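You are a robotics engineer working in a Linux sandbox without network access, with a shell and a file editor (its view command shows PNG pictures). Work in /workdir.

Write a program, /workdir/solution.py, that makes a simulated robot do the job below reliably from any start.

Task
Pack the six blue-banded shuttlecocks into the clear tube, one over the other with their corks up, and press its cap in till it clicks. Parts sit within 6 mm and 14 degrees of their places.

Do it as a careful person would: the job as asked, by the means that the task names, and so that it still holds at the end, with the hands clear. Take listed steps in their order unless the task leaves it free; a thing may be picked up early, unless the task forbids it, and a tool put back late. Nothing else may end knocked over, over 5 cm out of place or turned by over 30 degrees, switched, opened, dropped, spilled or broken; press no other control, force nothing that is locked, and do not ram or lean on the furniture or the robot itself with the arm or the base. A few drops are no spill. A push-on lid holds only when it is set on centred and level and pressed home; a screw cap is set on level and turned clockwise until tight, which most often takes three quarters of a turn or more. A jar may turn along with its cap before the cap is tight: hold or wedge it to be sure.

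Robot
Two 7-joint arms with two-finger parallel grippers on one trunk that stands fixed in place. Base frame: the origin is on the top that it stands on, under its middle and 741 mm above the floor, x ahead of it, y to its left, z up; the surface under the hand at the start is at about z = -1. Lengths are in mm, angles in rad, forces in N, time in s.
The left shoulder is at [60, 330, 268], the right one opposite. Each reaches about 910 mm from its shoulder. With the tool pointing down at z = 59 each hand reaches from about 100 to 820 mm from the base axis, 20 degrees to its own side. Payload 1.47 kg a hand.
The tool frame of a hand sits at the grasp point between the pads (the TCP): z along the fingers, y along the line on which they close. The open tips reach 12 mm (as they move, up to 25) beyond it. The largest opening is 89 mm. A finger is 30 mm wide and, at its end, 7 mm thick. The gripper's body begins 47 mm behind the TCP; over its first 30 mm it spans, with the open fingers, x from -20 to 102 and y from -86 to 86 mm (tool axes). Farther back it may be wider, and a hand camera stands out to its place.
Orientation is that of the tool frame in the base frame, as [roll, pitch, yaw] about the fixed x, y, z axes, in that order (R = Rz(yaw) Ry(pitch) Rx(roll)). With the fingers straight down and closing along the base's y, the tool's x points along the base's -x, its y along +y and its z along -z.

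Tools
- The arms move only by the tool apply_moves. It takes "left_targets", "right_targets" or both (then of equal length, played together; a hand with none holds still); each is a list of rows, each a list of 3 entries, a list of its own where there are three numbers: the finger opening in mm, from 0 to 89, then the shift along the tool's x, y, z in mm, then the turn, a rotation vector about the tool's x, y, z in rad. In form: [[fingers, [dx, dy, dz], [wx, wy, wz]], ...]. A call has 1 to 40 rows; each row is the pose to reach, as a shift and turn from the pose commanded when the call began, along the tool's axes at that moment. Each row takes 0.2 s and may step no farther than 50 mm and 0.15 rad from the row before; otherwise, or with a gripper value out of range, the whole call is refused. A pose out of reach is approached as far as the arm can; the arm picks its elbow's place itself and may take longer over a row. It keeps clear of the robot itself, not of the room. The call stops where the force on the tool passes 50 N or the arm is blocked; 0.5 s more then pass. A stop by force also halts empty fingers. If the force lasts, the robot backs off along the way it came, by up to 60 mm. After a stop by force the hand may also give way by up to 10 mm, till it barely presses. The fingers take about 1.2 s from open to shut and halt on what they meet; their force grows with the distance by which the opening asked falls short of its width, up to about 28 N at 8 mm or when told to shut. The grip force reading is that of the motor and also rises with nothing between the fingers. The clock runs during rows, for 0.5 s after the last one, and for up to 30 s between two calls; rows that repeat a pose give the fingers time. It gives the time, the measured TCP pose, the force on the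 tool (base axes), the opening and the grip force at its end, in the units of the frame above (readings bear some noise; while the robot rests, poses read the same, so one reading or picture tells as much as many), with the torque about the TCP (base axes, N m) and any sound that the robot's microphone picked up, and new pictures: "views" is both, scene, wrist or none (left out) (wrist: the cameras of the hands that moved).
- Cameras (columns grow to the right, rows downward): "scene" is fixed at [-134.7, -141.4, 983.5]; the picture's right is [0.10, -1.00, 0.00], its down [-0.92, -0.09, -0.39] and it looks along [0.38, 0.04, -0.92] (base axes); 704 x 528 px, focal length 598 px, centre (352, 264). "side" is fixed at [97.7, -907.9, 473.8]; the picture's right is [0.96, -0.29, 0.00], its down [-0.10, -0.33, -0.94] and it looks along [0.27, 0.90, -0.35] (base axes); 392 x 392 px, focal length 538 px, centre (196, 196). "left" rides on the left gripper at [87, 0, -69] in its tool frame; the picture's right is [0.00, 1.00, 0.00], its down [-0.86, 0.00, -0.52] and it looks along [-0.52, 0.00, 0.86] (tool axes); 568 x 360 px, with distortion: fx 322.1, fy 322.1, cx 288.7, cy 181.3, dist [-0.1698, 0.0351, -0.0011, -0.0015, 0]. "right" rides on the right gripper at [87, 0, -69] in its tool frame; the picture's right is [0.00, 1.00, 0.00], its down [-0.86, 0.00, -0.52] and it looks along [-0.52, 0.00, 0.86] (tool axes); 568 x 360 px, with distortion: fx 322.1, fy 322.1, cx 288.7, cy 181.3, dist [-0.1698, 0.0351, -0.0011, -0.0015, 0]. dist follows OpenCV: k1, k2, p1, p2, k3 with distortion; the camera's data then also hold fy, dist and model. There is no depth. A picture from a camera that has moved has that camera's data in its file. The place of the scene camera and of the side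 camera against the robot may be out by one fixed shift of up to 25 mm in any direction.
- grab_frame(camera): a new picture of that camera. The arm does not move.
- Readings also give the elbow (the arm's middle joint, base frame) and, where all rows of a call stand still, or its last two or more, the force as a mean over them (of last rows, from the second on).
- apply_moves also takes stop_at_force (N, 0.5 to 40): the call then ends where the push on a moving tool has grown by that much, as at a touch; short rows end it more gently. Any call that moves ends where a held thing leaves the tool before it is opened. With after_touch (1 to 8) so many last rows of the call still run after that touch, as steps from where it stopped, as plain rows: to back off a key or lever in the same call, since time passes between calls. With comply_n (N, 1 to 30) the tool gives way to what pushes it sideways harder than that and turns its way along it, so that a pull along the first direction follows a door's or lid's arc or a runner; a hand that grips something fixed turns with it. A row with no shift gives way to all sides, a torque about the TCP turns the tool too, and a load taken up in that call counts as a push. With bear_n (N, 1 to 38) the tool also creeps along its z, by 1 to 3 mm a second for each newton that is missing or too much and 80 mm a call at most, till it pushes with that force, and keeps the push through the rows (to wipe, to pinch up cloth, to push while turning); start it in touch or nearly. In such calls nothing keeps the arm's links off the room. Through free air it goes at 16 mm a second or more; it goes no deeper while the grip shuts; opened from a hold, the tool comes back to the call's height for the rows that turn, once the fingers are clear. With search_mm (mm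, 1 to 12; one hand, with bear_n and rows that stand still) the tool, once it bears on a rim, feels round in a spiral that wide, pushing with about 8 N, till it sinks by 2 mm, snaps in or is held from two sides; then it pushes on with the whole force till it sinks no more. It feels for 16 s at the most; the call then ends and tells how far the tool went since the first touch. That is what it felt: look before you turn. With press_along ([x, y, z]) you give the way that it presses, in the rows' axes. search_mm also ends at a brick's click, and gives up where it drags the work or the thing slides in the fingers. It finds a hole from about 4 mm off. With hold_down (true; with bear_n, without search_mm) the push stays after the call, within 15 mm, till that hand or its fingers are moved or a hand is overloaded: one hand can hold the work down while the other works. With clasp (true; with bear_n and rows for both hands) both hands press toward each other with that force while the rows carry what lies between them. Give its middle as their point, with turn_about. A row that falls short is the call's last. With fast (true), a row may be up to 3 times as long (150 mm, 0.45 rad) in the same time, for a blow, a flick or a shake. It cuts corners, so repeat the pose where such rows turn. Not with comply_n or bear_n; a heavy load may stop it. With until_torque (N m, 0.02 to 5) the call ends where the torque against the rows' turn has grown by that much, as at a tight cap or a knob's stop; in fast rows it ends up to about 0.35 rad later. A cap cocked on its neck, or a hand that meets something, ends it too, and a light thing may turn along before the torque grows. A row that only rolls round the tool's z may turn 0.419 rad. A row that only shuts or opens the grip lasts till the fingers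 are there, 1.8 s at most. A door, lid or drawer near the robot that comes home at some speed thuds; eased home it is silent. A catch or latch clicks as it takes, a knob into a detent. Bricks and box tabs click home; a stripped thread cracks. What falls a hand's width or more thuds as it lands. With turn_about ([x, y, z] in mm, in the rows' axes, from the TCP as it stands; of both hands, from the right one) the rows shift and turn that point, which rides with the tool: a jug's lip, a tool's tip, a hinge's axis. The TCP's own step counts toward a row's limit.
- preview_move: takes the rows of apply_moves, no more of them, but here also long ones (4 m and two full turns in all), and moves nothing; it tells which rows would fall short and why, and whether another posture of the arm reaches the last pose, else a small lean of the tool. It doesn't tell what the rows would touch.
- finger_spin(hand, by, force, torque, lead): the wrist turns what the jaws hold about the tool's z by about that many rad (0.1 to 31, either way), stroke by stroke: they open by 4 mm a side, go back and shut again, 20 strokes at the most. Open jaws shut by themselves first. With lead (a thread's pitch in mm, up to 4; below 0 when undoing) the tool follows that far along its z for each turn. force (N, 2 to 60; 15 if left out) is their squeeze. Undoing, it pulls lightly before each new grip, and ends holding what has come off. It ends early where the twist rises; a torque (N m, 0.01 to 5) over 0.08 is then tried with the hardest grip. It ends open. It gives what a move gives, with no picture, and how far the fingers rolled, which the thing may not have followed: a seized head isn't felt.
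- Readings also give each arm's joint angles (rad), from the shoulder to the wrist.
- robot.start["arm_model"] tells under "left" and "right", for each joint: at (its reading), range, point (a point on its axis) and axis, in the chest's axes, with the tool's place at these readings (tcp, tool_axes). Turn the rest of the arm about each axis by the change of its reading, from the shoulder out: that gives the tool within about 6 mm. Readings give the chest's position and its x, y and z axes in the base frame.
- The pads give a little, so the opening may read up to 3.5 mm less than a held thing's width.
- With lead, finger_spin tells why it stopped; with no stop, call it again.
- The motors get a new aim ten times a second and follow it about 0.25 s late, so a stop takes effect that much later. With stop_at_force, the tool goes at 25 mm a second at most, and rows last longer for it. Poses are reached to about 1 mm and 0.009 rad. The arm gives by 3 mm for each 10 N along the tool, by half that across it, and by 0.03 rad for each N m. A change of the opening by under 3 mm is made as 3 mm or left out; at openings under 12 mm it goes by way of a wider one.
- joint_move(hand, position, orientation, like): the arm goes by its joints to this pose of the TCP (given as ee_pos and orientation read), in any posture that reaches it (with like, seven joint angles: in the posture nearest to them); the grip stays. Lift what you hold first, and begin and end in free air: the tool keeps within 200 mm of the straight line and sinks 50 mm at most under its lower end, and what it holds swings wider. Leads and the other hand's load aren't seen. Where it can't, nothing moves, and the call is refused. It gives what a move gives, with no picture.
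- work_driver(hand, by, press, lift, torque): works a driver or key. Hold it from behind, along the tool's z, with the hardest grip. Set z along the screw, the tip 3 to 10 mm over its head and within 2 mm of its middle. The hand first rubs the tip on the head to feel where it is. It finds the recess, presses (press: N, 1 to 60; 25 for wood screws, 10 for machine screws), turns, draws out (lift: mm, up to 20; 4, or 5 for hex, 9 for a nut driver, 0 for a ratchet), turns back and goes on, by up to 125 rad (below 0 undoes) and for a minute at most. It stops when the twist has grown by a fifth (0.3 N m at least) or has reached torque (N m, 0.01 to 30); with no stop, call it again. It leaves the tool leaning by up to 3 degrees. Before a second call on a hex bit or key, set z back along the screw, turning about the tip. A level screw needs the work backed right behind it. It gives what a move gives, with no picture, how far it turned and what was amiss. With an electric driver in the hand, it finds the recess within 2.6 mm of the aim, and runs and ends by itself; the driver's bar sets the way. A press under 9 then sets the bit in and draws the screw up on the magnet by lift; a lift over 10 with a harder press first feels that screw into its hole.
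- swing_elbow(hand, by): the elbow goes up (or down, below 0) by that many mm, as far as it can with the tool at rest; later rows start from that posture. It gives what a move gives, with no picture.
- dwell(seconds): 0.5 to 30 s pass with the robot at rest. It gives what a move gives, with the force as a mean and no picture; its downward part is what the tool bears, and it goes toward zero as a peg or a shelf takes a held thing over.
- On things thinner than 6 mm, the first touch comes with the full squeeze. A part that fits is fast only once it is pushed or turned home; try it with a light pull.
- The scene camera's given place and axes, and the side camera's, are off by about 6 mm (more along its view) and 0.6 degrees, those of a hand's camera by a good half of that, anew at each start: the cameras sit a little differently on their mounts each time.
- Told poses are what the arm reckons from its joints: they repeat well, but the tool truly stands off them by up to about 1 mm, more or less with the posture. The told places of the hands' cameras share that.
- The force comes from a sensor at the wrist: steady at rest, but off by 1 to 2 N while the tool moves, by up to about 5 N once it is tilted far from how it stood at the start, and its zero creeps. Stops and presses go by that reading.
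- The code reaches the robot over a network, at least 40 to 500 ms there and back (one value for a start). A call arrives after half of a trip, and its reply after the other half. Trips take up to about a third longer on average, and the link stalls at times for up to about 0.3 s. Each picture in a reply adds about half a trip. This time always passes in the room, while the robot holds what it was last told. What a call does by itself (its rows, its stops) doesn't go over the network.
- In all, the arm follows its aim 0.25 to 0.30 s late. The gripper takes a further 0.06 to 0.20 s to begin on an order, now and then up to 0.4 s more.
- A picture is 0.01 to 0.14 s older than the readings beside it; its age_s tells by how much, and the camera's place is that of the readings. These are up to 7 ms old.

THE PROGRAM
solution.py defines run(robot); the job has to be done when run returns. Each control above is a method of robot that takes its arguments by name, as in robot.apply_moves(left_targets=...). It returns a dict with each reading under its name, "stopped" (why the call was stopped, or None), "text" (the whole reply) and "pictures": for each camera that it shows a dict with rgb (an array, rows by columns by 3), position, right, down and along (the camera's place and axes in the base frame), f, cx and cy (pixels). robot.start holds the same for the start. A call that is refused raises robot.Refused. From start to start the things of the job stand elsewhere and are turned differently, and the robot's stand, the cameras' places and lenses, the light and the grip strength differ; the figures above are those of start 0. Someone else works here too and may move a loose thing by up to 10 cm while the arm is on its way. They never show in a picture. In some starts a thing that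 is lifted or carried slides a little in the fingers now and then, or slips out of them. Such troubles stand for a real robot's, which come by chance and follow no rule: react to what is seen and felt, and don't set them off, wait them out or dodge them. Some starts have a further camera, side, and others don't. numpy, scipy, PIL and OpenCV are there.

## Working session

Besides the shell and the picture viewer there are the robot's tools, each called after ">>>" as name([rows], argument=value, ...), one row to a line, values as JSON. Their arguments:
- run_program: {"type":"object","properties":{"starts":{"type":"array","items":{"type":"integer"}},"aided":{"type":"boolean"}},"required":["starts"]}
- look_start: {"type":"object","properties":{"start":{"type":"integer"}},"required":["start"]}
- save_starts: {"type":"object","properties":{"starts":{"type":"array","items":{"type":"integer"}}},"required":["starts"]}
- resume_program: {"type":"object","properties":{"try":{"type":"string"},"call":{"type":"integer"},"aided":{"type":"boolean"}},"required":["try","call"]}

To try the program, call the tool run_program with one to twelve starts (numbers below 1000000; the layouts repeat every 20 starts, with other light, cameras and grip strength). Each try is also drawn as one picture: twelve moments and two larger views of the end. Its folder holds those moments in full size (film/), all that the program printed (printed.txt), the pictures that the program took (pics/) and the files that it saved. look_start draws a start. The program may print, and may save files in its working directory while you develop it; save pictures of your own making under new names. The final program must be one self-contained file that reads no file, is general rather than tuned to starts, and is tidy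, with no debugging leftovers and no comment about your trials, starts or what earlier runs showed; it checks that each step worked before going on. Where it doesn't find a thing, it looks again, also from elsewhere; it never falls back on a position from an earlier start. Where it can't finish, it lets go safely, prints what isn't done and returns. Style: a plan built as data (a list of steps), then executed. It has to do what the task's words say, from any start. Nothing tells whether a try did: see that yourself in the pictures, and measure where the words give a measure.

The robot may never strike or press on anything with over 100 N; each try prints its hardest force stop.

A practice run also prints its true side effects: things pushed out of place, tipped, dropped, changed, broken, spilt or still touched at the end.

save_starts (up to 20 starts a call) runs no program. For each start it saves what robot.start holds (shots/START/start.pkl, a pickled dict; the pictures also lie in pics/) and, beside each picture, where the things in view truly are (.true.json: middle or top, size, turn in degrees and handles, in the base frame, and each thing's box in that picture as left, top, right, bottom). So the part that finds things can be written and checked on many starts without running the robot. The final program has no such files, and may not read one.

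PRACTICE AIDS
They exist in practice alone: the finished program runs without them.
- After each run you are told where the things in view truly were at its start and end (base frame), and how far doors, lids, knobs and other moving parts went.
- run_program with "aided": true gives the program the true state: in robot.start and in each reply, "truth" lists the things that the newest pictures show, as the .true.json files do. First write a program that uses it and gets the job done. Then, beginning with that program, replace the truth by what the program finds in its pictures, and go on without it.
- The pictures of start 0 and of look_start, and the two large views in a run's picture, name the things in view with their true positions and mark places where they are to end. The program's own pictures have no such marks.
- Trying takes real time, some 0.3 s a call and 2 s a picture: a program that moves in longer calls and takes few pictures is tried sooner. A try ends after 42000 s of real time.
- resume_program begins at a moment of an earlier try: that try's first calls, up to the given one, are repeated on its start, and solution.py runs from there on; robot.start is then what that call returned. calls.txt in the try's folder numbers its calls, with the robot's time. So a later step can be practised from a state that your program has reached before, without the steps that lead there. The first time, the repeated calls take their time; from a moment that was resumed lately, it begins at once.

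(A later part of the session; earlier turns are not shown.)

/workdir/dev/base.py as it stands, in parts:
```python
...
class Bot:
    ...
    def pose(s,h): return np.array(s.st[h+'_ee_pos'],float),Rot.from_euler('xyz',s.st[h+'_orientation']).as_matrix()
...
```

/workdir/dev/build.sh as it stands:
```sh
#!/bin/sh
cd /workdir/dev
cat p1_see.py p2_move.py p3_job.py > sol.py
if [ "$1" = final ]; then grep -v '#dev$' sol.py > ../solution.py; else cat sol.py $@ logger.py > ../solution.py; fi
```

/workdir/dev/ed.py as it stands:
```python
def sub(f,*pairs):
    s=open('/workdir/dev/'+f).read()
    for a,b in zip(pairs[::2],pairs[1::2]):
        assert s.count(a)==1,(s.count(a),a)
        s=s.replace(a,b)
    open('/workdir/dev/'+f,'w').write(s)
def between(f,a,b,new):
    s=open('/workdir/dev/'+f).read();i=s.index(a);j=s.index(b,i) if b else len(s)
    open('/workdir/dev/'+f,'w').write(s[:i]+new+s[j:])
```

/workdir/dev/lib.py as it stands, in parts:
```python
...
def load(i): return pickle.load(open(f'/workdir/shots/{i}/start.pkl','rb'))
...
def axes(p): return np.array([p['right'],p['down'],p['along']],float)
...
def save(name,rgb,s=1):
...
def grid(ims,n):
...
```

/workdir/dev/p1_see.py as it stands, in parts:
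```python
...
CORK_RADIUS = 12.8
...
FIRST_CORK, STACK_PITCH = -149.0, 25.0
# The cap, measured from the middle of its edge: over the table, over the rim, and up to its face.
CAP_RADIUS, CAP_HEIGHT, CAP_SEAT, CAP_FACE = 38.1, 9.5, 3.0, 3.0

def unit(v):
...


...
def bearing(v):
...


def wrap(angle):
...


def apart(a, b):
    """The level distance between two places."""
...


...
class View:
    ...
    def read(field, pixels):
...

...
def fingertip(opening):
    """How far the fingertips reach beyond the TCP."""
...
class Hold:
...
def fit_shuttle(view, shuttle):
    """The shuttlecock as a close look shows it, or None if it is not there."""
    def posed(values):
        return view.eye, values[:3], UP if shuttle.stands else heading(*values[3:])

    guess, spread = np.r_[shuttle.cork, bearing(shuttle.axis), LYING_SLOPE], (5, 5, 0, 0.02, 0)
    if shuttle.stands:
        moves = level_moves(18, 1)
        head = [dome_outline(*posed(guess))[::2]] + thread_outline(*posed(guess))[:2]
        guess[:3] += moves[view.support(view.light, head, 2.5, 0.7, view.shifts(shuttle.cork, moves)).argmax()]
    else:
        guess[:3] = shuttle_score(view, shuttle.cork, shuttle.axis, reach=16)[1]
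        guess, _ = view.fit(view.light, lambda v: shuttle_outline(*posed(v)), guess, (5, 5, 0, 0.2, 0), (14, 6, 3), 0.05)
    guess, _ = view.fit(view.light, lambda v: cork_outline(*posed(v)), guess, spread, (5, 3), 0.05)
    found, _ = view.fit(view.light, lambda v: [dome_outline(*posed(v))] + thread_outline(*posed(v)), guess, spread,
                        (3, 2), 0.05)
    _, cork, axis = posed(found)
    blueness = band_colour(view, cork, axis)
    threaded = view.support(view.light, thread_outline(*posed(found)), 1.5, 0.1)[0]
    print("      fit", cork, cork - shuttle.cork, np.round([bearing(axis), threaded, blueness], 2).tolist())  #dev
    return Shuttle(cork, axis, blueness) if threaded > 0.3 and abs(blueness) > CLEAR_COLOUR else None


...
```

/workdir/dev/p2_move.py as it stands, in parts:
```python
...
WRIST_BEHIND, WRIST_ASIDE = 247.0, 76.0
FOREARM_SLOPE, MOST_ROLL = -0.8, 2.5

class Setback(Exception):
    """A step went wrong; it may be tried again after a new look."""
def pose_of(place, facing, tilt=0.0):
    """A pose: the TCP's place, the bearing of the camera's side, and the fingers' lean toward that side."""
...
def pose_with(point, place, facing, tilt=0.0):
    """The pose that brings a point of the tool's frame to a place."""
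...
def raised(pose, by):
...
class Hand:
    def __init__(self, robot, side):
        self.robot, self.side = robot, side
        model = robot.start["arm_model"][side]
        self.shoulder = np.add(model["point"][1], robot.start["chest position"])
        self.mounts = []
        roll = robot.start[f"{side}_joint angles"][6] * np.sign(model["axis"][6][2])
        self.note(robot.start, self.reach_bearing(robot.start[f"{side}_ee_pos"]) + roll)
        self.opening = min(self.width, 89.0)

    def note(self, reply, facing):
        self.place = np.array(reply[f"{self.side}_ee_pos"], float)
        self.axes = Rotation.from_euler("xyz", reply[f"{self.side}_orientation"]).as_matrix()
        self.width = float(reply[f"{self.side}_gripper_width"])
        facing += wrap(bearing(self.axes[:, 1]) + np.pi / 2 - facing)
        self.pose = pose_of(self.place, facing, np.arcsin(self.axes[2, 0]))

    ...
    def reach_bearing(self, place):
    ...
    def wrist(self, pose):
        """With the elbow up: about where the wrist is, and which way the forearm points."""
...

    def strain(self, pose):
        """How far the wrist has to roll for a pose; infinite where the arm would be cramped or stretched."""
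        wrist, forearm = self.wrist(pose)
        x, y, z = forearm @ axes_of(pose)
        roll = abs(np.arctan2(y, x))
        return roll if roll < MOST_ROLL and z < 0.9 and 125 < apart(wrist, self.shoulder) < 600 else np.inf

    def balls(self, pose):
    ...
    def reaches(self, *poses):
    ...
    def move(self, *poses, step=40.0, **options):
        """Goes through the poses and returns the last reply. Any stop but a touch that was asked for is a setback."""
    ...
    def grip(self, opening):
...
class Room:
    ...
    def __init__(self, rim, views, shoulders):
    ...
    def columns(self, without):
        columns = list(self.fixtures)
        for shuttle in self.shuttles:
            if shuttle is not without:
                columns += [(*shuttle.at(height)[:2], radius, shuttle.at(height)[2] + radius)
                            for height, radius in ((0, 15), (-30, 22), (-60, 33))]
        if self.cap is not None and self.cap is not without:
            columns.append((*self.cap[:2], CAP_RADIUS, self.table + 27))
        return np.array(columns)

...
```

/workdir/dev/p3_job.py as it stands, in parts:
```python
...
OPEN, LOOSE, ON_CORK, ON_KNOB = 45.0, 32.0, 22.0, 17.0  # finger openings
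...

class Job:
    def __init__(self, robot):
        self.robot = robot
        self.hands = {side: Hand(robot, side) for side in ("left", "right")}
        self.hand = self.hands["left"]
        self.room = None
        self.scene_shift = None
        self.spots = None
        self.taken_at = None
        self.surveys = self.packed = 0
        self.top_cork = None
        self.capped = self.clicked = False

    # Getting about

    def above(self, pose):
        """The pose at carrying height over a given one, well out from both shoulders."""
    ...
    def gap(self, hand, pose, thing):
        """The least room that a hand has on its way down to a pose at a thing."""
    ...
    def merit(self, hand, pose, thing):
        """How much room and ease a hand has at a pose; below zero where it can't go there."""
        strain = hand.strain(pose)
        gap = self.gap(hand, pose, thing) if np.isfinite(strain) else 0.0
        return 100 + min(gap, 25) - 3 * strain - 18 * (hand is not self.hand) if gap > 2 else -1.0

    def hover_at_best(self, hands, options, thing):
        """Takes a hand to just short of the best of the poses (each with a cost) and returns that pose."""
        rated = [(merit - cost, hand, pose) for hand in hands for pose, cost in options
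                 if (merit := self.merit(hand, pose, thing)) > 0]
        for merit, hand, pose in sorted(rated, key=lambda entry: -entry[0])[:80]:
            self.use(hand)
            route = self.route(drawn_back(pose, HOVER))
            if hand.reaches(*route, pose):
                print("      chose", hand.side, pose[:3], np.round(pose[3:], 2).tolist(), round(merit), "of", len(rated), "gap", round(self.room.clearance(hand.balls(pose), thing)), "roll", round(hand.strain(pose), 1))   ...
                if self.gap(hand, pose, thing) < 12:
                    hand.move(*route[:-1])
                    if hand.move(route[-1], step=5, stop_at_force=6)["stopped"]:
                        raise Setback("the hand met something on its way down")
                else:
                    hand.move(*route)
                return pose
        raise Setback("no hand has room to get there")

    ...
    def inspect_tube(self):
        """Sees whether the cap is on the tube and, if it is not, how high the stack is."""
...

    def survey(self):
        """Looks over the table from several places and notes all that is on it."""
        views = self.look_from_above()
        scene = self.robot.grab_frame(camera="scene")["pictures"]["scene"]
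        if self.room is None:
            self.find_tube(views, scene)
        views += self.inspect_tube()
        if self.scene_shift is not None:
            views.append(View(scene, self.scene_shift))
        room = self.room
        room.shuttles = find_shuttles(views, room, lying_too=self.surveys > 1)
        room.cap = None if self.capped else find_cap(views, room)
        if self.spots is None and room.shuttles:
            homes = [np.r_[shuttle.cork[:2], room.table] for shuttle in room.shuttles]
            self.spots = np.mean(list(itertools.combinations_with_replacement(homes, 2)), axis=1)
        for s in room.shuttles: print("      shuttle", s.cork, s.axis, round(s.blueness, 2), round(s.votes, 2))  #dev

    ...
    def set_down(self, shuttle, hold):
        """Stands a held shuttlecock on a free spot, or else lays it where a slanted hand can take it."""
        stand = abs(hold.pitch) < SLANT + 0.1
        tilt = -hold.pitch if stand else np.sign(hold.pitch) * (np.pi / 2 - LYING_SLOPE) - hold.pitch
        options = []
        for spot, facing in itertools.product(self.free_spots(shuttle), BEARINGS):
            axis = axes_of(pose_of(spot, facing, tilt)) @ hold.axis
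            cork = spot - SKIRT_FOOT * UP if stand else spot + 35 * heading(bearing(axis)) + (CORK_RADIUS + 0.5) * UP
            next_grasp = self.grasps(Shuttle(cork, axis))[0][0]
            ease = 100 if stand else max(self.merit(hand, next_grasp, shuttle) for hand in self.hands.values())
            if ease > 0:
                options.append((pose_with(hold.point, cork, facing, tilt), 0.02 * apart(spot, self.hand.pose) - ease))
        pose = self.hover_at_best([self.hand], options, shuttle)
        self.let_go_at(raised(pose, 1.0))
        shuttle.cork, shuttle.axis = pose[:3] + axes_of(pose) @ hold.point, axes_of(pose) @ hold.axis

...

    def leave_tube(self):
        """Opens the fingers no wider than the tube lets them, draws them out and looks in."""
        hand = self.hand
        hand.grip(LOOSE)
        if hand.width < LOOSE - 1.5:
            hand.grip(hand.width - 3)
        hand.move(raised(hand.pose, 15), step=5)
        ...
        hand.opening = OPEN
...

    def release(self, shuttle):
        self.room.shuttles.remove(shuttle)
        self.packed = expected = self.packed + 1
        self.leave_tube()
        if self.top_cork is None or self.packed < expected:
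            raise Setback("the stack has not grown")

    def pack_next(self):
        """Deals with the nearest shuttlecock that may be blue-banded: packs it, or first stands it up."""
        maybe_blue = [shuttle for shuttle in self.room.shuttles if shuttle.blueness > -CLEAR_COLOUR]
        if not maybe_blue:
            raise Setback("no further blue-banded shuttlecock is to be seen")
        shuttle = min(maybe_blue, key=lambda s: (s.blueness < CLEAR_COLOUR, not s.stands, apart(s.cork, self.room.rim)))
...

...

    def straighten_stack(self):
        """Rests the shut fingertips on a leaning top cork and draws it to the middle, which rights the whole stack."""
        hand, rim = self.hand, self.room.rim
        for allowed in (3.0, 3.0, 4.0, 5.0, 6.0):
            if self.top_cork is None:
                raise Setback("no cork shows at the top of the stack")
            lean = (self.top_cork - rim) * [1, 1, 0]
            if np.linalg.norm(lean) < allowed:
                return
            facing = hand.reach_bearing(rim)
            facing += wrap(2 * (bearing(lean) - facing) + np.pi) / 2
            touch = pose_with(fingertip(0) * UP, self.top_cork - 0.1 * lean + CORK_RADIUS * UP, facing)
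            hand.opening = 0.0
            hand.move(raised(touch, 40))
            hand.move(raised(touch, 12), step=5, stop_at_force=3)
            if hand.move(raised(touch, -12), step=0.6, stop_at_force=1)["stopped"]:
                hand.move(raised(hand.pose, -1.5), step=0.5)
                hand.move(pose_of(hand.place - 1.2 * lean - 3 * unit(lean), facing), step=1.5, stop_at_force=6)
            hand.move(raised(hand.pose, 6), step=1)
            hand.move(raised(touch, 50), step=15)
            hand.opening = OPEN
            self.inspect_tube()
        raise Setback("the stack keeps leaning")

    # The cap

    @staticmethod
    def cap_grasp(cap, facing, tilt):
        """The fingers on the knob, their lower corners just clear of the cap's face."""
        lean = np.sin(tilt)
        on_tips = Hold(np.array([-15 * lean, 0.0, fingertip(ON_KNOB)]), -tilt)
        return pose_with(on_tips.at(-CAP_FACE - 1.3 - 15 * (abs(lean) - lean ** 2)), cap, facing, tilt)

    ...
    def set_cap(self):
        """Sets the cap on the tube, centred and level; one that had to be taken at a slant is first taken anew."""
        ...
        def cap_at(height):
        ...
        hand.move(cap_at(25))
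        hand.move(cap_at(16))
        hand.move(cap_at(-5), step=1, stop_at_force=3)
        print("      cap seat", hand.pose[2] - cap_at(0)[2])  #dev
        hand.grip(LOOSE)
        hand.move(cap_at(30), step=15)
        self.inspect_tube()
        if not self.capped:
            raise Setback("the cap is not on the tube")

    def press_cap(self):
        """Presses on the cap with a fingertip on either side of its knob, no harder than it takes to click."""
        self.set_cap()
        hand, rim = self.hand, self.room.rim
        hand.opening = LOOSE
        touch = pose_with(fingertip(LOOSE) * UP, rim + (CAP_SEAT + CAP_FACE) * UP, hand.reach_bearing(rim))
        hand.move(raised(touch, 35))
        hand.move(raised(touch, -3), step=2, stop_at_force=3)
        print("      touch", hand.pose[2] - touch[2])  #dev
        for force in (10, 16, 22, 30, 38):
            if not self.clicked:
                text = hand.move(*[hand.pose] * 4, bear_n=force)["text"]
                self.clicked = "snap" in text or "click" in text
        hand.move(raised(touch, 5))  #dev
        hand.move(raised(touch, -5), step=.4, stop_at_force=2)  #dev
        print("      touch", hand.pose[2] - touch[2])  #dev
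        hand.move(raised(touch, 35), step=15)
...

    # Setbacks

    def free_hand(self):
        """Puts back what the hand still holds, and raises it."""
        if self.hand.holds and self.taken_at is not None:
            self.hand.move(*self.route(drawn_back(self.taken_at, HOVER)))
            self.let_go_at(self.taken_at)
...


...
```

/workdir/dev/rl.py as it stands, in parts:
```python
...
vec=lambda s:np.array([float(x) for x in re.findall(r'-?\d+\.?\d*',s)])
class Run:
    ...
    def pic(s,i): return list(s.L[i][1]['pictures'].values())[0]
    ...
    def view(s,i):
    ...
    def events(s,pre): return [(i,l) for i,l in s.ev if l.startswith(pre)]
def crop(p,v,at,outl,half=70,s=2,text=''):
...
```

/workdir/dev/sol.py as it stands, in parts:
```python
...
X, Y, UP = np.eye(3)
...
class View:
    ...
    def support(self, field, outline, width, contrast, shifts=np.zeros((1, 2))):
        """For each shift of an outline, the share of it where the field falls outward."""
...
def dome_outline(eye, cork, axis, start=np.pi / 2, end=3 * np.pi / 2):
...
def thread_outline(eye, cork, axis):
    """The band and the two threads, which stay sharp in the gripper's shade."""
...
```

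```bash
cd /workdir/dev; ./rep.sh 024; sed -n '/== pack shuttlecock 4/,$p' ../runs/024_start18/full.txt | cut -c1-330 | head -24; sed -n '/== press the cap/,$p' ../runs/024_start15/full.txt | cut -c1-250 | head -12
```

```text
024_start14 r2 r r r r r r | lean - 2 1 0 1 3 5 5 5 5 2 | dz 5 sc 0.85 | catch []  | swing 0.5 slide 0 sh 0.72 | thr 0.64 | seat [0.3, 1.2, 0.6]  
024_start15 r r r r r r2 r | lean - 1 1 1 2 2 2 3 1 | dz 3 sc 0.84 | catch [(0.0, 2.1)]  | swing 2.0 slide 1 sh 0.70 | thr 0.56 | seat [0.0, 2.3, 1.6, 1.2, 1.1]  
024_start16 r2 r r r r r r | lean - 1 3 1 1 1 1 1 | dz 5 sc 0.91 | catch []  | swing 0.7 slide 1 sh 0.75 | thr 0.69 | seat [0.0, 2.0, 1.0]  
024_start17 r l l l2 r r r6 r6 r | lean - 1 3 1 1 1 1 1 | dz 9 sc 0.77 | catch []  | swing 0.5 slide 1 sh 0.72 | thr 0.53 | seat [0.3, 2.4, 1.6]  
024_start18 r r r r r r | lean - 1 7 1 1 1 | dz 3 sc 0.96 | catch []  | swing 0.4 slide 1 sh 0.81 | thr 0.65 | seat [] short 
024_start19 r l l r r r r6 r6 r | lean - 1 1 6 3 5 5 5 1 | dz 7 sc 0.92 | catch []  | swing 0.5 slide 1 sh 0.75 | thr 0.37 | seat [-0.1, 2.3, 1.1] short 
024_start28 r2 r2 r4 r r r r6 r6 r6 r | lean - 2 1 1 1 1 1 1 1 | dz 5 sc 0.83 | catch []  | swing 0.5 slide 7 sh 0.67 | thr 0.64 | seat [0.3, 1.8, 1.0] short 
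024_start33 r l l r r r r8 r8 r | lean - 1 2 5 1 0 1 1 | dz 3 sc 0.84 | catch []  | swing 0.5 slide 1 sh 0.76 | thr 0.65 | seat [0.5, 2.7, 1.6]  
== pack shuttlecock 4
   # 75 preview right hand would fall short: row 5, 6 (row 5: the arm is stretched; short by 5.0 mm and 0.0 rad; another posture of the arm reaches the last pose)
      chose right [380.  230.   78.2] [1.31, 0.0] 124 of 122 gap 87 roll 0.3
   # 77 142.4 pick_shuttle/hover_at_best r [379.9, 224.8, 340.5] f1.30 t0.01 F [0.0, -0.2, -0.2] w 45.2 q [ 1.   0.8  0.3  0.5 -0.2  1.8 -0.2] ['right hand out of reach, approached as far as the arm can: row 10 (row 10: the arm is stretched; short by 5.0 mm and 0.017 rad)']
pack shuttlecock 4: a pose is out of reach
   # 78 143.5 carry_out/free_hand r [380.1, 224.9, 340.1] f1.30 t0.00 F [-0.2, 0.0, 0.0] w 45.2 q [ 1.   0.8  0.3  0.5 -0.2  1.8 -0.2] 
   # 79 150.8 use/park r [334.3, -516.5, 415.7] f-0.60 t-0.00 F [-0.1, -0.2, 0.1] w 45.2 q [-0.1 -0.5 -0.3  1.9 -0.1  1.7  0.2] 
   # 80 154.2 survey/look_from_above l [384.4, 214.6, 440.5] f-0.00 t0.20 F [0.2, 0.4, -0.4] w 44.5 q [ 0.4 -0.5  0.   2.  -0.1  1.5  0.4] 
   # 81 pic 20 survey/look_from_above ['left']
      mount [-2.2  2.4  4.8]
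   # 82 158.2 use/park l [332.4, 516.2, 418.7] f0.60 t0.00 F [0.1, 0.2, -0.4] w 44.5 q [ 0.  -0.5 -0.4  1.9 -0.2  1.7  0.2] 
   # 83 160.9 survey/look_from_above r [384.4, -375.2, 440.6] f-0.01 t0.20 F [-0.1, -0.5, -0.5] w 45.2 q [ 0.1 -0.6 -0.1  2.  -0.1  1.5 -0. ] 
   # 84 pic 21 survey/look_from_above ['right']
   # 85 164.5 survey/look_from_above r [383.6, -64.6, 440.1] f0.00 t0.20 F [0.1, -0.4, 0.1] w 45.2 q [ 0.2 -0.3  0.4  1.8  0.   1.5  0.6] 
   # 86 pic 22 survey/look_from_above ['right']
   # 87 pic 23 carry_out/survey ['scene']
   # 88 167.1 inspect_tube/look_into_tube r [355.6, -90.4, 303.8] f0.77 t0.35 F [-0.1, -0.3, -0.4] w 45.2 q [ 0.5 -0.6  0.1  2.5  0.2  0.9 -0.2] 
   # 89 pic 24 inspect_tube/look_into_tube ['right']
   # 90 168.6 inspect_tube/look_into_tube r [308.2, -40.5, 303.6] f0.78 t0.35 F [0.1, -0.3, 0.0] w 45.2 q [ 0.5 -0.6  0.3  2.5  0.2  0.9 -0.1] 
   # 91 pic 25 inspect_tube/look_into_tube ['right']
      cap [372.7 -24.4 222.9] [-0.7  0.6 -8.2] 0.0 1.0 -0.01
      top [ -1.2   1.2 -98. ] 0.96
      cap votes [([144.0, -90.0], 2.33), ([542.0, -84.0], 0.13), ([540.0, -64.0], 0.1)]
      shuttle [202.  170.   66.2] [0. 0. 1.] 0.59 2.58
== press the cap in
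   # 182 321.4 carry_out/press_cap r [290.1, -76.9, 293.2] f0.83 t-0.00 F [0.0, -0.4, -0.1] w 32.3 q [ 0.4 -0.5  0.4  2.3  0.2  1.3 -0.2] 
   # 183 325.9 carry_out/press_cap r [289.6, -76.7, 260.2] f0.83 t-0.00 F [0.0, -0.7, 0.7] w 32.3 q [ 0.4 -0.5  0.4  2.4  0.2  1.2 -0.2] ['TOUCH']
      touch 2.319545254138177
   # 184 328.1 carry_out/press_cap r [290.1, -76.0, 259.8] f0.83 t0.00 F [-1.5, -1.9, 10.2] w 32.7 q [ 0.4 -0.5  0.4  2.4  0.2  1.2 -0.2] 
   # 185 331.0 carry_out/press_cap r [290.7, -75.8, 257.0] f0.83 t0.01 F [-3.3, -4.1, 17.3] w 38.9 q [ 0.4 -0.5  0.4  2.4  0.2  1.2 -0.2] ['heard: snap']
   # 186 332.7 carry_out/press_cap r [289.0, -76.8, 258.6] f0.83 t0.00 F [0.6, 0.0, 5.0] w 32.3 q [ 0.4 -0.5  0.4  2.4  0.2  1.2 -0.2] 
   # 187 334.1 carry_out/press_cap r [288.5, -77.3, 259.5] f0.83 t0.00 F [0.6, -0.8, 2.6] w 23.8 q [ 0.4 -0.5  0.4  2.4  0.2  1.2 -0.2] ['TOUCH']
      touch 1.6195452541381883
   # 188 334.9 carry_out/press_cap r [287.4, -78.8, 271.7] f0.83 t-0.01 F [0.1, -0.3, -0.1] w 32.3 q [ 0.4 -0.5  0.4  2.4  0.2  1.3 -0.2] ['stopped in row 2 (right hand): the held thing left the tool; the commanded pose is now the measured one']
press the cap in: stopped in row 2 (right hand): the held thing left the tool; the commanded pose is now the measured one
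   # 189 336.1 carry_out/free_hand r [287.4, -78.5, 340.3] f0.83 t-0.01 F [0.1, -0.5, -0.3] w 32.3 q [ 0.4 -0.5  0.3  2.2  0.2  1.5 -0.2] 
```

```bash
cd /workdir/dev; for s in 14 15 16 17 19 28 33; do grep "      top" ../runs/024_start$s/full.txt | tr -d '[]' | awk '{printf "%s(%s) ", $4,$5} END {print ""}'; done; grep "      fit" ../runs/024_start19/full.txt; sed -n '/== straighten/,/== set the/p' ../runs/024_start14/full.txt | grep -v "pic\|look_into\|  cap" | cut -c1-130; cat > t22.py <<'P'
from rl import *
ims=[]
r=Run('024_start19')
for i,l in r.events('fit'):
    x=vec(l);c=x[:3];v=r.view(i)
    ims.append(crop(r.pic(i),v,c-20*UP,[dome_outline(v.eye,c,UP)]+thread_outline(v.eye,c,UP),half=70,s=3,text='%d %.2f'%(i,x[-2])))
lib.save('a.png',lib.grid(ims,3))
P
python t22.py
```

```text
-8.(0.35) -152.(1.03) -119.(1.05) -98.(1.03) -74.(1.03) -50.(1.01) -26.(0.92) -23.(0.91) -26.(0.85) -23.(0.95) -23.(0.91) 
1.(0.36) -146.(0.95) -125.(0.9) -98.(0.84) -71.(0.9) -47.(0.98) -23.(0.96) -23.(0.93) -23.(0.92) 
22.(0.41) -152.(1.05) -125.(1.1) -104.(1.02) -77.(0.97) -47.(1.03) -23.(0.91) -23.(0.96) 
16.(0.4) -146.(0.96) -122.(1.01) -98.(0.82) -65.(0.77) -44.(0.93) -23.(0.94) -20.(0.95) 
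1.(0.42) -149.(0.99) -131.(0.98) -101.(0.96) -71.(0.97) -47.(1.07) -26.(0.96) -26.(1.0) -23.(0.92) 
1.(0.38) -146.(0.95) -119.(0.91) -95.(0.92) -74.(0.83) -44.(1.01) -23.(0.95) -23.(0.94) -23.(0.94) 
-8.(0.36) -146.(1.02) -122.(0.96) -101.(0.84) -71.(0.88) -47.(1.0) -26.(0.99) -23.(1.02) 
      fit [ 311.5 -295.1   65.1] [1.5 0.9 0. ] [0.0, 0.37, 0.35]
      fit [ 215.8 -291.2   65.1] [1.8 2.8 0. ] [0.0, 0.57, 0.37]
      fit [217.7 -45.5  65.1] [ 1.7 -3.5  0. ] [0.0, 0.72, 0.4]
      fit [ 303.3 -415.6   65.1] [-0.7 -3.6  0. ] [0.0, 0.6, 0.37]
      fit [247.6  79.   65.1] [ 1.6 -3.   0. ] [0.0, 0.81, 0.35]
      fit [447.2  40.3  65.1] [3.2 2.3 0. ] [0.0, 0.7, 0.32]
== straighten the stack
   # 148 321.3 carry_out/straighten_stack r [367.5, -54.2, 281.0] f0.25 t0.00 F [0.1, -0.4, 0.2] w 0.0 q [ 0.6 -0.2  0.2  2.1  0. 
   # 149 323.6 carry_out/straighten_stack r [366.4, -54.4, 253.6] f0.24 t0.00 F [0.7, -0.3, 0.0] w 0.0 q [ 0.6 -0.2  0.2  2.2  0. 
   # 150 328.7 carry_out/straighten_stack r [366.8, -54.0, 242.2] f0.25 t0.00 F [0.5, -0.8, -0.1] w 0.0 q [ 0.6 -0.2  0.2  2.2  0.
   # 151 330.6 carry_out/straighten_stack r [366.7, -54.0, 241.2] f0.25 t0.00 F [0.3, -0.4, -0.1] w 0.0 q [ 0.6 -0.2  0.2  2.2  0.
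   # 152 333.1 carry_out/straighten_stack r [364.3, -45.1, 241.1] f0.25 t0.00 F [0.3, -0.4, -0.4] w 0.0 q [ 0.6 -0.2  0.2  2.2  0.
   # 153 335.7 carry_out/straighten_stack r [364.3, -45.6, 247.6] f0.25 t0.00 F [0.3, 0.0, -0.2] w 0.0 q [ 0.6 -0.2  0.2  2.2  0. 
   # 154 337.6 carry_out/straighten_stack r [367.1, -53.9, 290.8] f0.24 t0.00 F [0.4, 0.0, -0.3] w 0.0 q [ 0.6 -0.2  0.2  2.1  0. 
      top [  2.5  -5.  -26. ] 0.85
   # 159 345.6 carry_out/straighten_stack r [368.9, -54.5, 278.1] f0.46 t0.00 F [0.1, -0.6, -0.4] w 0.0 q [ 0.6 -0.2  0.2  2.1  0.
   # 160 348.0 carry_out/straighten_stack r [367.2, -53.9, 250.9] f0.47 t-0.00 F [0.6, 0.1, -0.6] w 0.0 q [ 0.6 -0.2  0.2  2.2  0.
   # 161 352.3 carry_out/straighten_stack r [367.9, -53.9, 241.5] f0.47 t0.00 F [0.4, -0.5, 0.1] w 0.0 q [ 0.6 -0.2  0.2  2.2  0. 
   # 162 354.2 carry_out/straighten_stack r [367.9, -53.9, 240.7] f0.47 t0.00 F [0.0, -0.6, 0.1] w 0.0 q [ 0.6 -0.2  0.2  2.2  0. 
   # 163 356.7 carry_out/straighten_stack r [363.2, -45.5, 240.6] f0.47 t0.00 F [0.4, -0.6, -0.2] w 0.0 q [ 0.6 -0.2  0.2  2.2  0.
   # 164 359.2 carry_out/straighten_stack r [363.9, -45.1, 245.8] f0.47 t0.00 F [0.5, -0.5, 0.1] w 0.0 q [ 0.6 -0.2  0.2  2.2  0. 
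   # 165 361.1 carry_out/straighten_stack r [367.5, -54.4, 288.6] f0.46 t-0.00 F [0.4, -0.8, -0.2] w 0.0 q [ 0.5 -0.2  0.2  2.1  0
      top [  1.2  -5.  -23. ] 0.95
   # 170 369.4 carry_out/straighten_stack r [367.5, -54.4, 281.2] f0.25 t-0.01 F [0.2, -0.4, -0.3] w 0.0 q [ 0.4 -0.2  0.3  2.1  0
   # 171 371.8 carry_out/straighten_stack r [366.2, -53.8, 253.1] f0.25 t0.00 F [0.1, -0.2, -0.4] w 0.0 q [ 0.4 -0.2  0.3  2.2  0.
   # 172 376.9 carry_out/straighten_stack r [366.7, -53.6, 240.6] f0.25 t0.00 F [0.4, 0.1, 0.1] w 0.0 q [ 0.4 -0.2  0.3  2.2  0.1 
   # 173 379.2 carry_out/straighten_stack r [366.7, -54.6, 238.5] f0.25 t0.00 F [0.6, 0.0, 0.6] w 0.0 q [ 0.4 -0.2  0.3  2.2  0.1 
   # 174 381.1 carry_out/straighten_stack r [367.0, -54.3, 237.8] f0.25 t0.00 F [0.6, -0.2, 2.4] w 0.0 q [ 0.4 -0.2  0.3  2.2  0.1
   # 175 383.6 carry_out/straighten_stack r [364.5, -45.2, 238.1] f0.25 t0.00 F [0.1, -0.8, 3.5] w 0.0 q [ 0.5 -0.2  0.3  2.2  0.1
   # 176 386.1 carry_out/straighten_stack r [364.4, -46.3, 243.1] f0.25 t0.00 F [0.4, -0.1, -0.4] w 0.0 q [ 0.5 -0.2  0.3  2.2  0.
   # 177 388.0 carry_out/straighten_stack r [366.5, -53.2, 291.0] f0.25 t-0.00 F [0.8, -0.4, -0.3] w 0.0 q [ 0.4 -0.2  0.3  2.1  0
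      top [  1.2  -2.5 -23. ] 0.91
== set the cap on the tube
```

View /workdir/tmp/a.png

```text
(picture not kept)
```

```bash
cd /workdir/dev; cat > t22.py <<'P'
from rl import *
import os
A=[];B=[]
rng=np.random.default_rng(0)
for d in sorted(glob.glob('../runs/017_*')+glob.glob('../runs/024_*')):
    r=Run(os.path.basename(d))
    for i,l in r.events('fit'):
        x=vec(l);c=x[:3];v=r.view(i)
        A.append([x[-2]]+[v.support(v.light,thread_outline(v.eye,c,UP)[:2],w,k)[0] for w,k in((1.5,.2),(2,.2),(2,.3),(2.5,.2))]+[x[-1]])
A=np.array(A);print(len(A));print(np.sort(A,0)[:6])
P
python t22.py
```

```text
87
[[0.37 0.62 0.61 0.56 0.57 0.3 ]
 [0.53 0.89 0.83 0.81 0.71 0.3 ]
 [0.56 0.91 0.85 0.83 0.72 0.3 ]
 [0.57 0.92 0.85 0.84 0.75 0.31]
 [0.6  0.92 0.86 0.84 0.76 0.31]
 [0.6  0.92 0.86 0.84 0.77 0.31]]
```

```bash
cd /workdir/dev; python - <<'P'
from ed import *
sub('p1_see.py','threaded = view.support(view.light, thread_outline(*posed(found)), 1.5, 0.1)[0]','banded = view.support(view.light, thread_outline(*posed(found))[:2], 1.5, 0.2)[0]',
'bearing(axis), threaded,','bearing(axis), banded,','if threaded > 0.3 and','if banded > 0.45 and',
'''and up to its face.
CAP_RADIUS, CAP_HEIGHT, CAP_SEAT, CAP_FACE = 38.1, 9.5, 3.0, 3.0''','''up to its face and its knob's top.
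CAP_RADIUS, CAP_HEIGHT, CAP_SEAT, CAP_FACE, KNOB_TOP = 38.1, 9.5, 3.0, 3.0, 18.0''')
sub('p2_move.py','''        return roll if roll < MOST_ROLL and z < 0.9 and 125 < apart(wrist, self.shoulder) < 600 else np.inf
''','''        cramped = roll > MOST_ROLL or z > 0.9 or apart(wrist, self.shoulder) < 125
        return np.inf if cramped or self.stretch(pose) > 0 else roll
''','''    def strain(self, pose):''','''    def stretch(self, pose):
        """By how much the wrist would be too far from the shoulder."""
        return np.linalg.norm(self.wrist(pose)[0] - self.shoulder) - MOST_REACH

    def strain(self, pose):''','FOREARM_SLOPE, MOST_ROLL = -0.8, 2.5','FOREARM_SLOPE, MOST_ROLL, MOST_REACH = -0.8, 2.5, 615.0',
'self.table + 27','self.cap[2] + KNOB_TOP')
sub('p3_job.py','''        gap = self.gap(hand, pose, thing) if np.isfinite(strain) else 0.0
        return 100 + min(gap, 25) - 3 * strain - 18 * (hand is not self.hand) if gap > 2 else -1.0
''','''        if np.isinf(strain) or hand.stretch(self.above(pose)) > 0 or (gap := self.gap(hand, pose, thing)) < 2:
            return -1.0
        doubt = sum(1 + max(np.cos(pose[3] - earlier[3]), 0) for other, earlier in self.failed
                    if other is hand and apart(pose, earlier) < 50)
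        return 1000 + min(gap, 25) - 3 * strain - 10 * doubt - 18 * (hand is not self.hand)
''','''        """How much room and ease a hand has at a pose; below zero where it can't go there."""''',
'''        """A hand's room and ease at a pose, less where the like has failed; below zero where it can't go there."""''',
'''            if hand.reaches(*route, pose):
''','''            if hand.reaches(*route, pose):
                self.chosen = [(hand, pose)]
''','''        self.taken_at = None
''','''        self.taken_at = None
        self.chosen, self.failed = [], []  # approaches, each a hand and its pose
''','''        """Puts back what the hand still holds, and raises it."""
''','''        """Puts back what the hand still holds, and raises it."""
        self.failed, self.chosen = self.failed + self.chosen, []
''','ease = 100 if stand','ease = 1 if stand')
between('p3_job.py','    def straighten_stack','    # The cap','''    def straighten_stack(self):
        """Rests the shut fingertips on a leaning top cork and draws it to the middle, which rights the whole stack."""
        hand, rim = self.hand, self.room.rim
        for allowed in (4.0, 5.0, 6.0):
            if self.top_cork is None:
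                raise Setback("no cork shows at the top of the stack")
            lean = (self.top_cork - rim) * [1, 1, 0]
            if np.linalg.norm(lean) < allowed:
                return
            facing = hand.reach_bearing(rim)
            facing += wrap(2 * (bearing(lean) - facing) + np.pi) / 2
            if self.feel_for(self.top_cork - 0.1 * lean + CORK_RADIUS * UP, facing, 2.0):
                hand.move(raised(hand.pose, -1.2), step=0.5)
                hand.move(pose_of(hand.place - 1.2 * lean - 3 * unit(lean), facing), step=1.5, stop_at_force=6)
            self.lift_and_inspect()

    def feel_for(self, top, facing, force):
        """Lowers the shut fingertips on to a top in or on the tube, and tells whether they touch."""
        touch = pose_with(fingertip(0) * UP, top, facing)
        self.hand.opening = 0.0
        self.hand.move(raised(touch, 40))
        self.hand.move(raised(touch, 12), step=5, stop_at_force=3)
        return bool(self.hand.move(raised(touch, -12), step=0.4 * force, stop_at_force=force)["stopped"])

    def lift_and_inspect(self):
        self.hand.move(raised(self.hand.pose, 15), step=5)
        self.hand.move(raised(self.hand.pose, 55), step=20)
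        self.hand.opening = OPEN
        self.inspect_tube()

''')
between('p3_job.py','    def leave_tube','    def pack_next','''    def release(self, shuttle):
        """Opens the fingers no wider than the tube lets them, draws them out and checks that the stack has grown."""
        self.hand.grip(LOOSE)
        if self.hand.width < LOOSE - 1.5:
            self.hand.grip(self.hand.width - 3)
        self.room.shuttles.remove(shuttle)
        self.packed = expected = self.packed + 1
        self.lift_and_inspect()
        if self.top_cork is None or self.packed < expected:
            raise Setback("the stack has not grown")

''')
s=open('p3_job.py').read();i=s.index('    def lift_and_inspect');j=s.index('    # The cap');blk=s[i:j];s=s[:i]+s[j:]
s=s.replace('    def survey(self):',blk+'    def survey(self):');open('p3_job.py','w').write(s)
sub('p3_job.py','''        hand.move(cap_at(30), step=15)
        self.inspect_tube()
''','''        self.clicked = False
        self.lift_and_inspect()
''','''        hand.move(cap_at(-5), step=1, stop_at_force=3)
''','''        self.clicked = clicks(hand.move(cap_at(-5), step=1, stop_at_force=3))
''')
sub('p3_job.py','        self.clicked = False\n        self.lift','        self.lift','''class Job:''','''def clicks(reply):
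    return "snap" in reply["text"] or "click" in reply["text"]


class Job:''')
between('p3_job.py','    def press_cap','    # Setbacks','''    def press_cap(self):
        """Presses straight down on the knob with shut fingers, no harder than it takes to click."""
        self.set_cap()
        hand, rim = self.hand, self.room.rim
        if not self.feel_for(rim + (CAP_SEAT + KNOB_TOP) * UP, hand.reach_bearing(rim), 3.0):
            raise Setback("the fingers do not meet the cap")
        print("      touch", hand.pose[2] - rim[2] - 46)  #dev
        for force in (10, 16, 22, 30, 38):
            self.clicked |= clicks(hand.move(*[hand.pose] * 4, bear_n=force))
            if self.clicked:
                break
        self.lift_and_inspect()
        if not (self.capped and self.clicked):
            raise Setback("the cap has not clicked home")

''')
P
grep -h "heard" ../runs/0{17,24}_*/full.txt | sed 's/.*# [0-9]* [0-9.]* \([a-z_/]*\) .* F \(\[[^]]*\]\).*\(heard[^]]*\).*/\1 \2 \3/' | sort | head -40
cat > x3.py <<'P'


def install(L):
    """Opens the fingers in mid carry, to practise the recovery."""
    seed = int(abs(L.start['right_ee_pos'][0]) * 10 + abs(L.start['left_ee_pos'][1]) * 10); rng = np.random.default_rng(seed)
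    state = {'n': 0}; when = {int(rng.integers(1, 4)), int(rng.integers(5, 7))}
    def hook(name, k):
        if name != 'apply_moves': return
        key = next(x for x in k if x.endswith('_targets')); rows = k[key]; side = key.split('_')[0]
        if rows[0][0] == ON_CORK and len(rows) > 10 and L.st[side + '_ee_pos'][2] < 100 and any(f.name == 'insert' for f in traceback.extract_stack()):
            state['n'] += 1
            if state['n'] in when:
                at = int(rng.integers(1, min(9, len(rows) - 2)))
                for row in rows[at:]: row[0] = 34.0
                r = L.r.apply_moves(**{key: rows[:at + 3]})
                r = dict(L.r.apply_moves(**{key: [[ON_CORK, [0, 0, 0], [0, 0, 0]]] * 2})); r['stopped'] = 'INJECTED drop in row %d' % at
                return r
    L.hook = hook
P
./build.sh x3.py; python -c "import sol"
```

```text
carry_out/press_cap [-0.5, -0.6, 10.7] heard: snap'
carry_out/press_cap [-0.6, -2.1, 9.7] heard: snap'
carry_out/press_cap [-1.2, -2.9, 18.5] heard: snap'
carry_out/press_cap [-1.4, -0.6, 10.0] heard: snap'
carry_out/press_cap [-1.7, -1.3, 13.6] heard: snap'
carry_out/press_cap [-1.8, -2.5, 15.4] heard: snap'
carry_out/press_cap [-2.0, -2.6, 15.5] heard: snap'
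carry_out/press_cap [-3.0, -1.1, 17.9] heard: snap'
carry_out/press_cap [-3.3, -4.1, 17.3] heard: snap'
carry_out/press_cap [-3.8, -0.6, 19.4] heard: snap'
carry_out/press_cap [-4.3, -2.5, 19.3] heard: snap'
carry_out/press_cap [-5.5, -1.6, 17.9] heard: snap'
leave_tube/grip [-0.1, -0.1, 0.1] heard: thud'
leave_tube/grip [-0.1, 0.0, 0.1] heard: thud'
leave_tube/grip [-0.1, 0.0, 0.7] heard: thud'
leave_tube/grip [-0.1, 0.1, 0.2] heard: thud'
leave_tube/grip [-0.1, 0.1, 0.3] heard: thud'
leave_tube/grip [-0.1, 0.1, 0.3] heard: thud'
leave_tube/grip [-0.1, 0.2, -0.1] heard: thud'
leave_tube/grip [-0.1, 0.2, 0.0] heard: thud'
leave_tube/grip [-0.1, 0.3, -0.1] heard: thud'
leave_tube/grip [-0.2, -0.1, -0.2] heard: thud'
leave_tube/grip [-0.2, 0.1, 0.0] heard: thud'
leave_tube/grip [-0.2, 0.1, 0.1] heard: thud'
leave_tube/grip [-0.2, 0.2, 0.3] heard: thud'
leave_tube/grip [-0.3, -0.4, 0.4] heard: thud'
leave_tube/grip [-0.3, -0.6, 0.3] heard: thud'
leave_tube/grip [-0.3, 0.3, 0.5] heard: thud'
leave_tube/grip [0.0, -0.1, 0.0] heard: thud'
leave_tube/grip [0.0, -0.3, 0.1] heard: thud'
leave_tube/grip [0.0, -0.3, 0.2] heard: thud'
leave_tube/grip [0.0, -0.4, 0.3] heard: thud'
leave_tube/grip [0.0, 0.0, 0.1] heard: thud'
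leave_tube/grip [0.0, 0.0, 0.2] heard: thud'
leave_tube/grip [0.0, 0.0, 0.2] heard: thud'
leave_tube/grip [0.1, -0.1, 0.0] heard: thud'
leave_tube/grip [0.1, -0.2, 0.1] heard: thud'
leave_tube/grip [0.1, -0.6, -0.1] heard: thud'
leave_tube/grip [0.1, 0.0, 0.1] heard: thud'
leave_tube/grip [0.1, 0.0, 0.1] heard: thud'
```

```bash
cd /workdir/dev; python - <<'P'
from ed import *
sub('p3_job.py','''def clicks(reply):
    return "snap" in reply["text"] or "click" in reply["text"]


''','','self.clicked = clicks(hand.move(cap_at(-5), step=1, stop_at_force=3))','hand.move(cap_at(-5), step=1, stop_at_force=3)',
'self.clicked |= clicks(hand.move(*[hand.pose] * 4, bear_n=force))','hand.move(*[hand.pose] * 4, bear_n=force)',
'        self.capped = self.clicked = False\n','''        self.capped = False

    @property
    def clicked(self):
        return any("snap" in sound or "click" in sound for sound in self.sounds)
''','''        self.hands = {side: Hand(robot, side) for''','''        self.sounds = []
        self.hands = {side: Hand(robot, side, self.sounds) for''','''        hand.move(cap_at(16))
''','''        hand.move(cap_at(16))
        self.sounds.clear()
''')
sub('p2_move.py','''    def __init__(self, robot, side):
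        self.robot, self.side = robot, side''','''    def __init__(self, robot, side, sounds):
        self.robot, self.side, self.sounds = robot, side, sounds''','''        facing += wrap(bearing(self.axes[:, 1])''','''        self.sounds += [line for line in reply["text"].splitlines() if line.startswith("heard")]
        facing += wrap(bearing(self.axes[:, 1])''')
import pickle;print(pickle.load(open('../shots/0/start.pkl','rb')).keys())
P
./build.sh x3.py; python -c "import sol"
```

```text
dict_keys(['stopped', 'text', 'time', 'left_ee_pos', 'left_orientation', 'left_contact_force', 'left_ft_torque', 'left_gripper_width', 'left_grasp_force', 'left_joint angles', 'left_elbow', 'right_ee_pos', 'right_orientation', 'right_contact_force', 'right_ft_torque', 'right_gripper_width', 'right_grasp_force', 'right_joint angles', 'right_elbow', 'chest position', 'chest axes', 'pictures', 'arm_model'])
```

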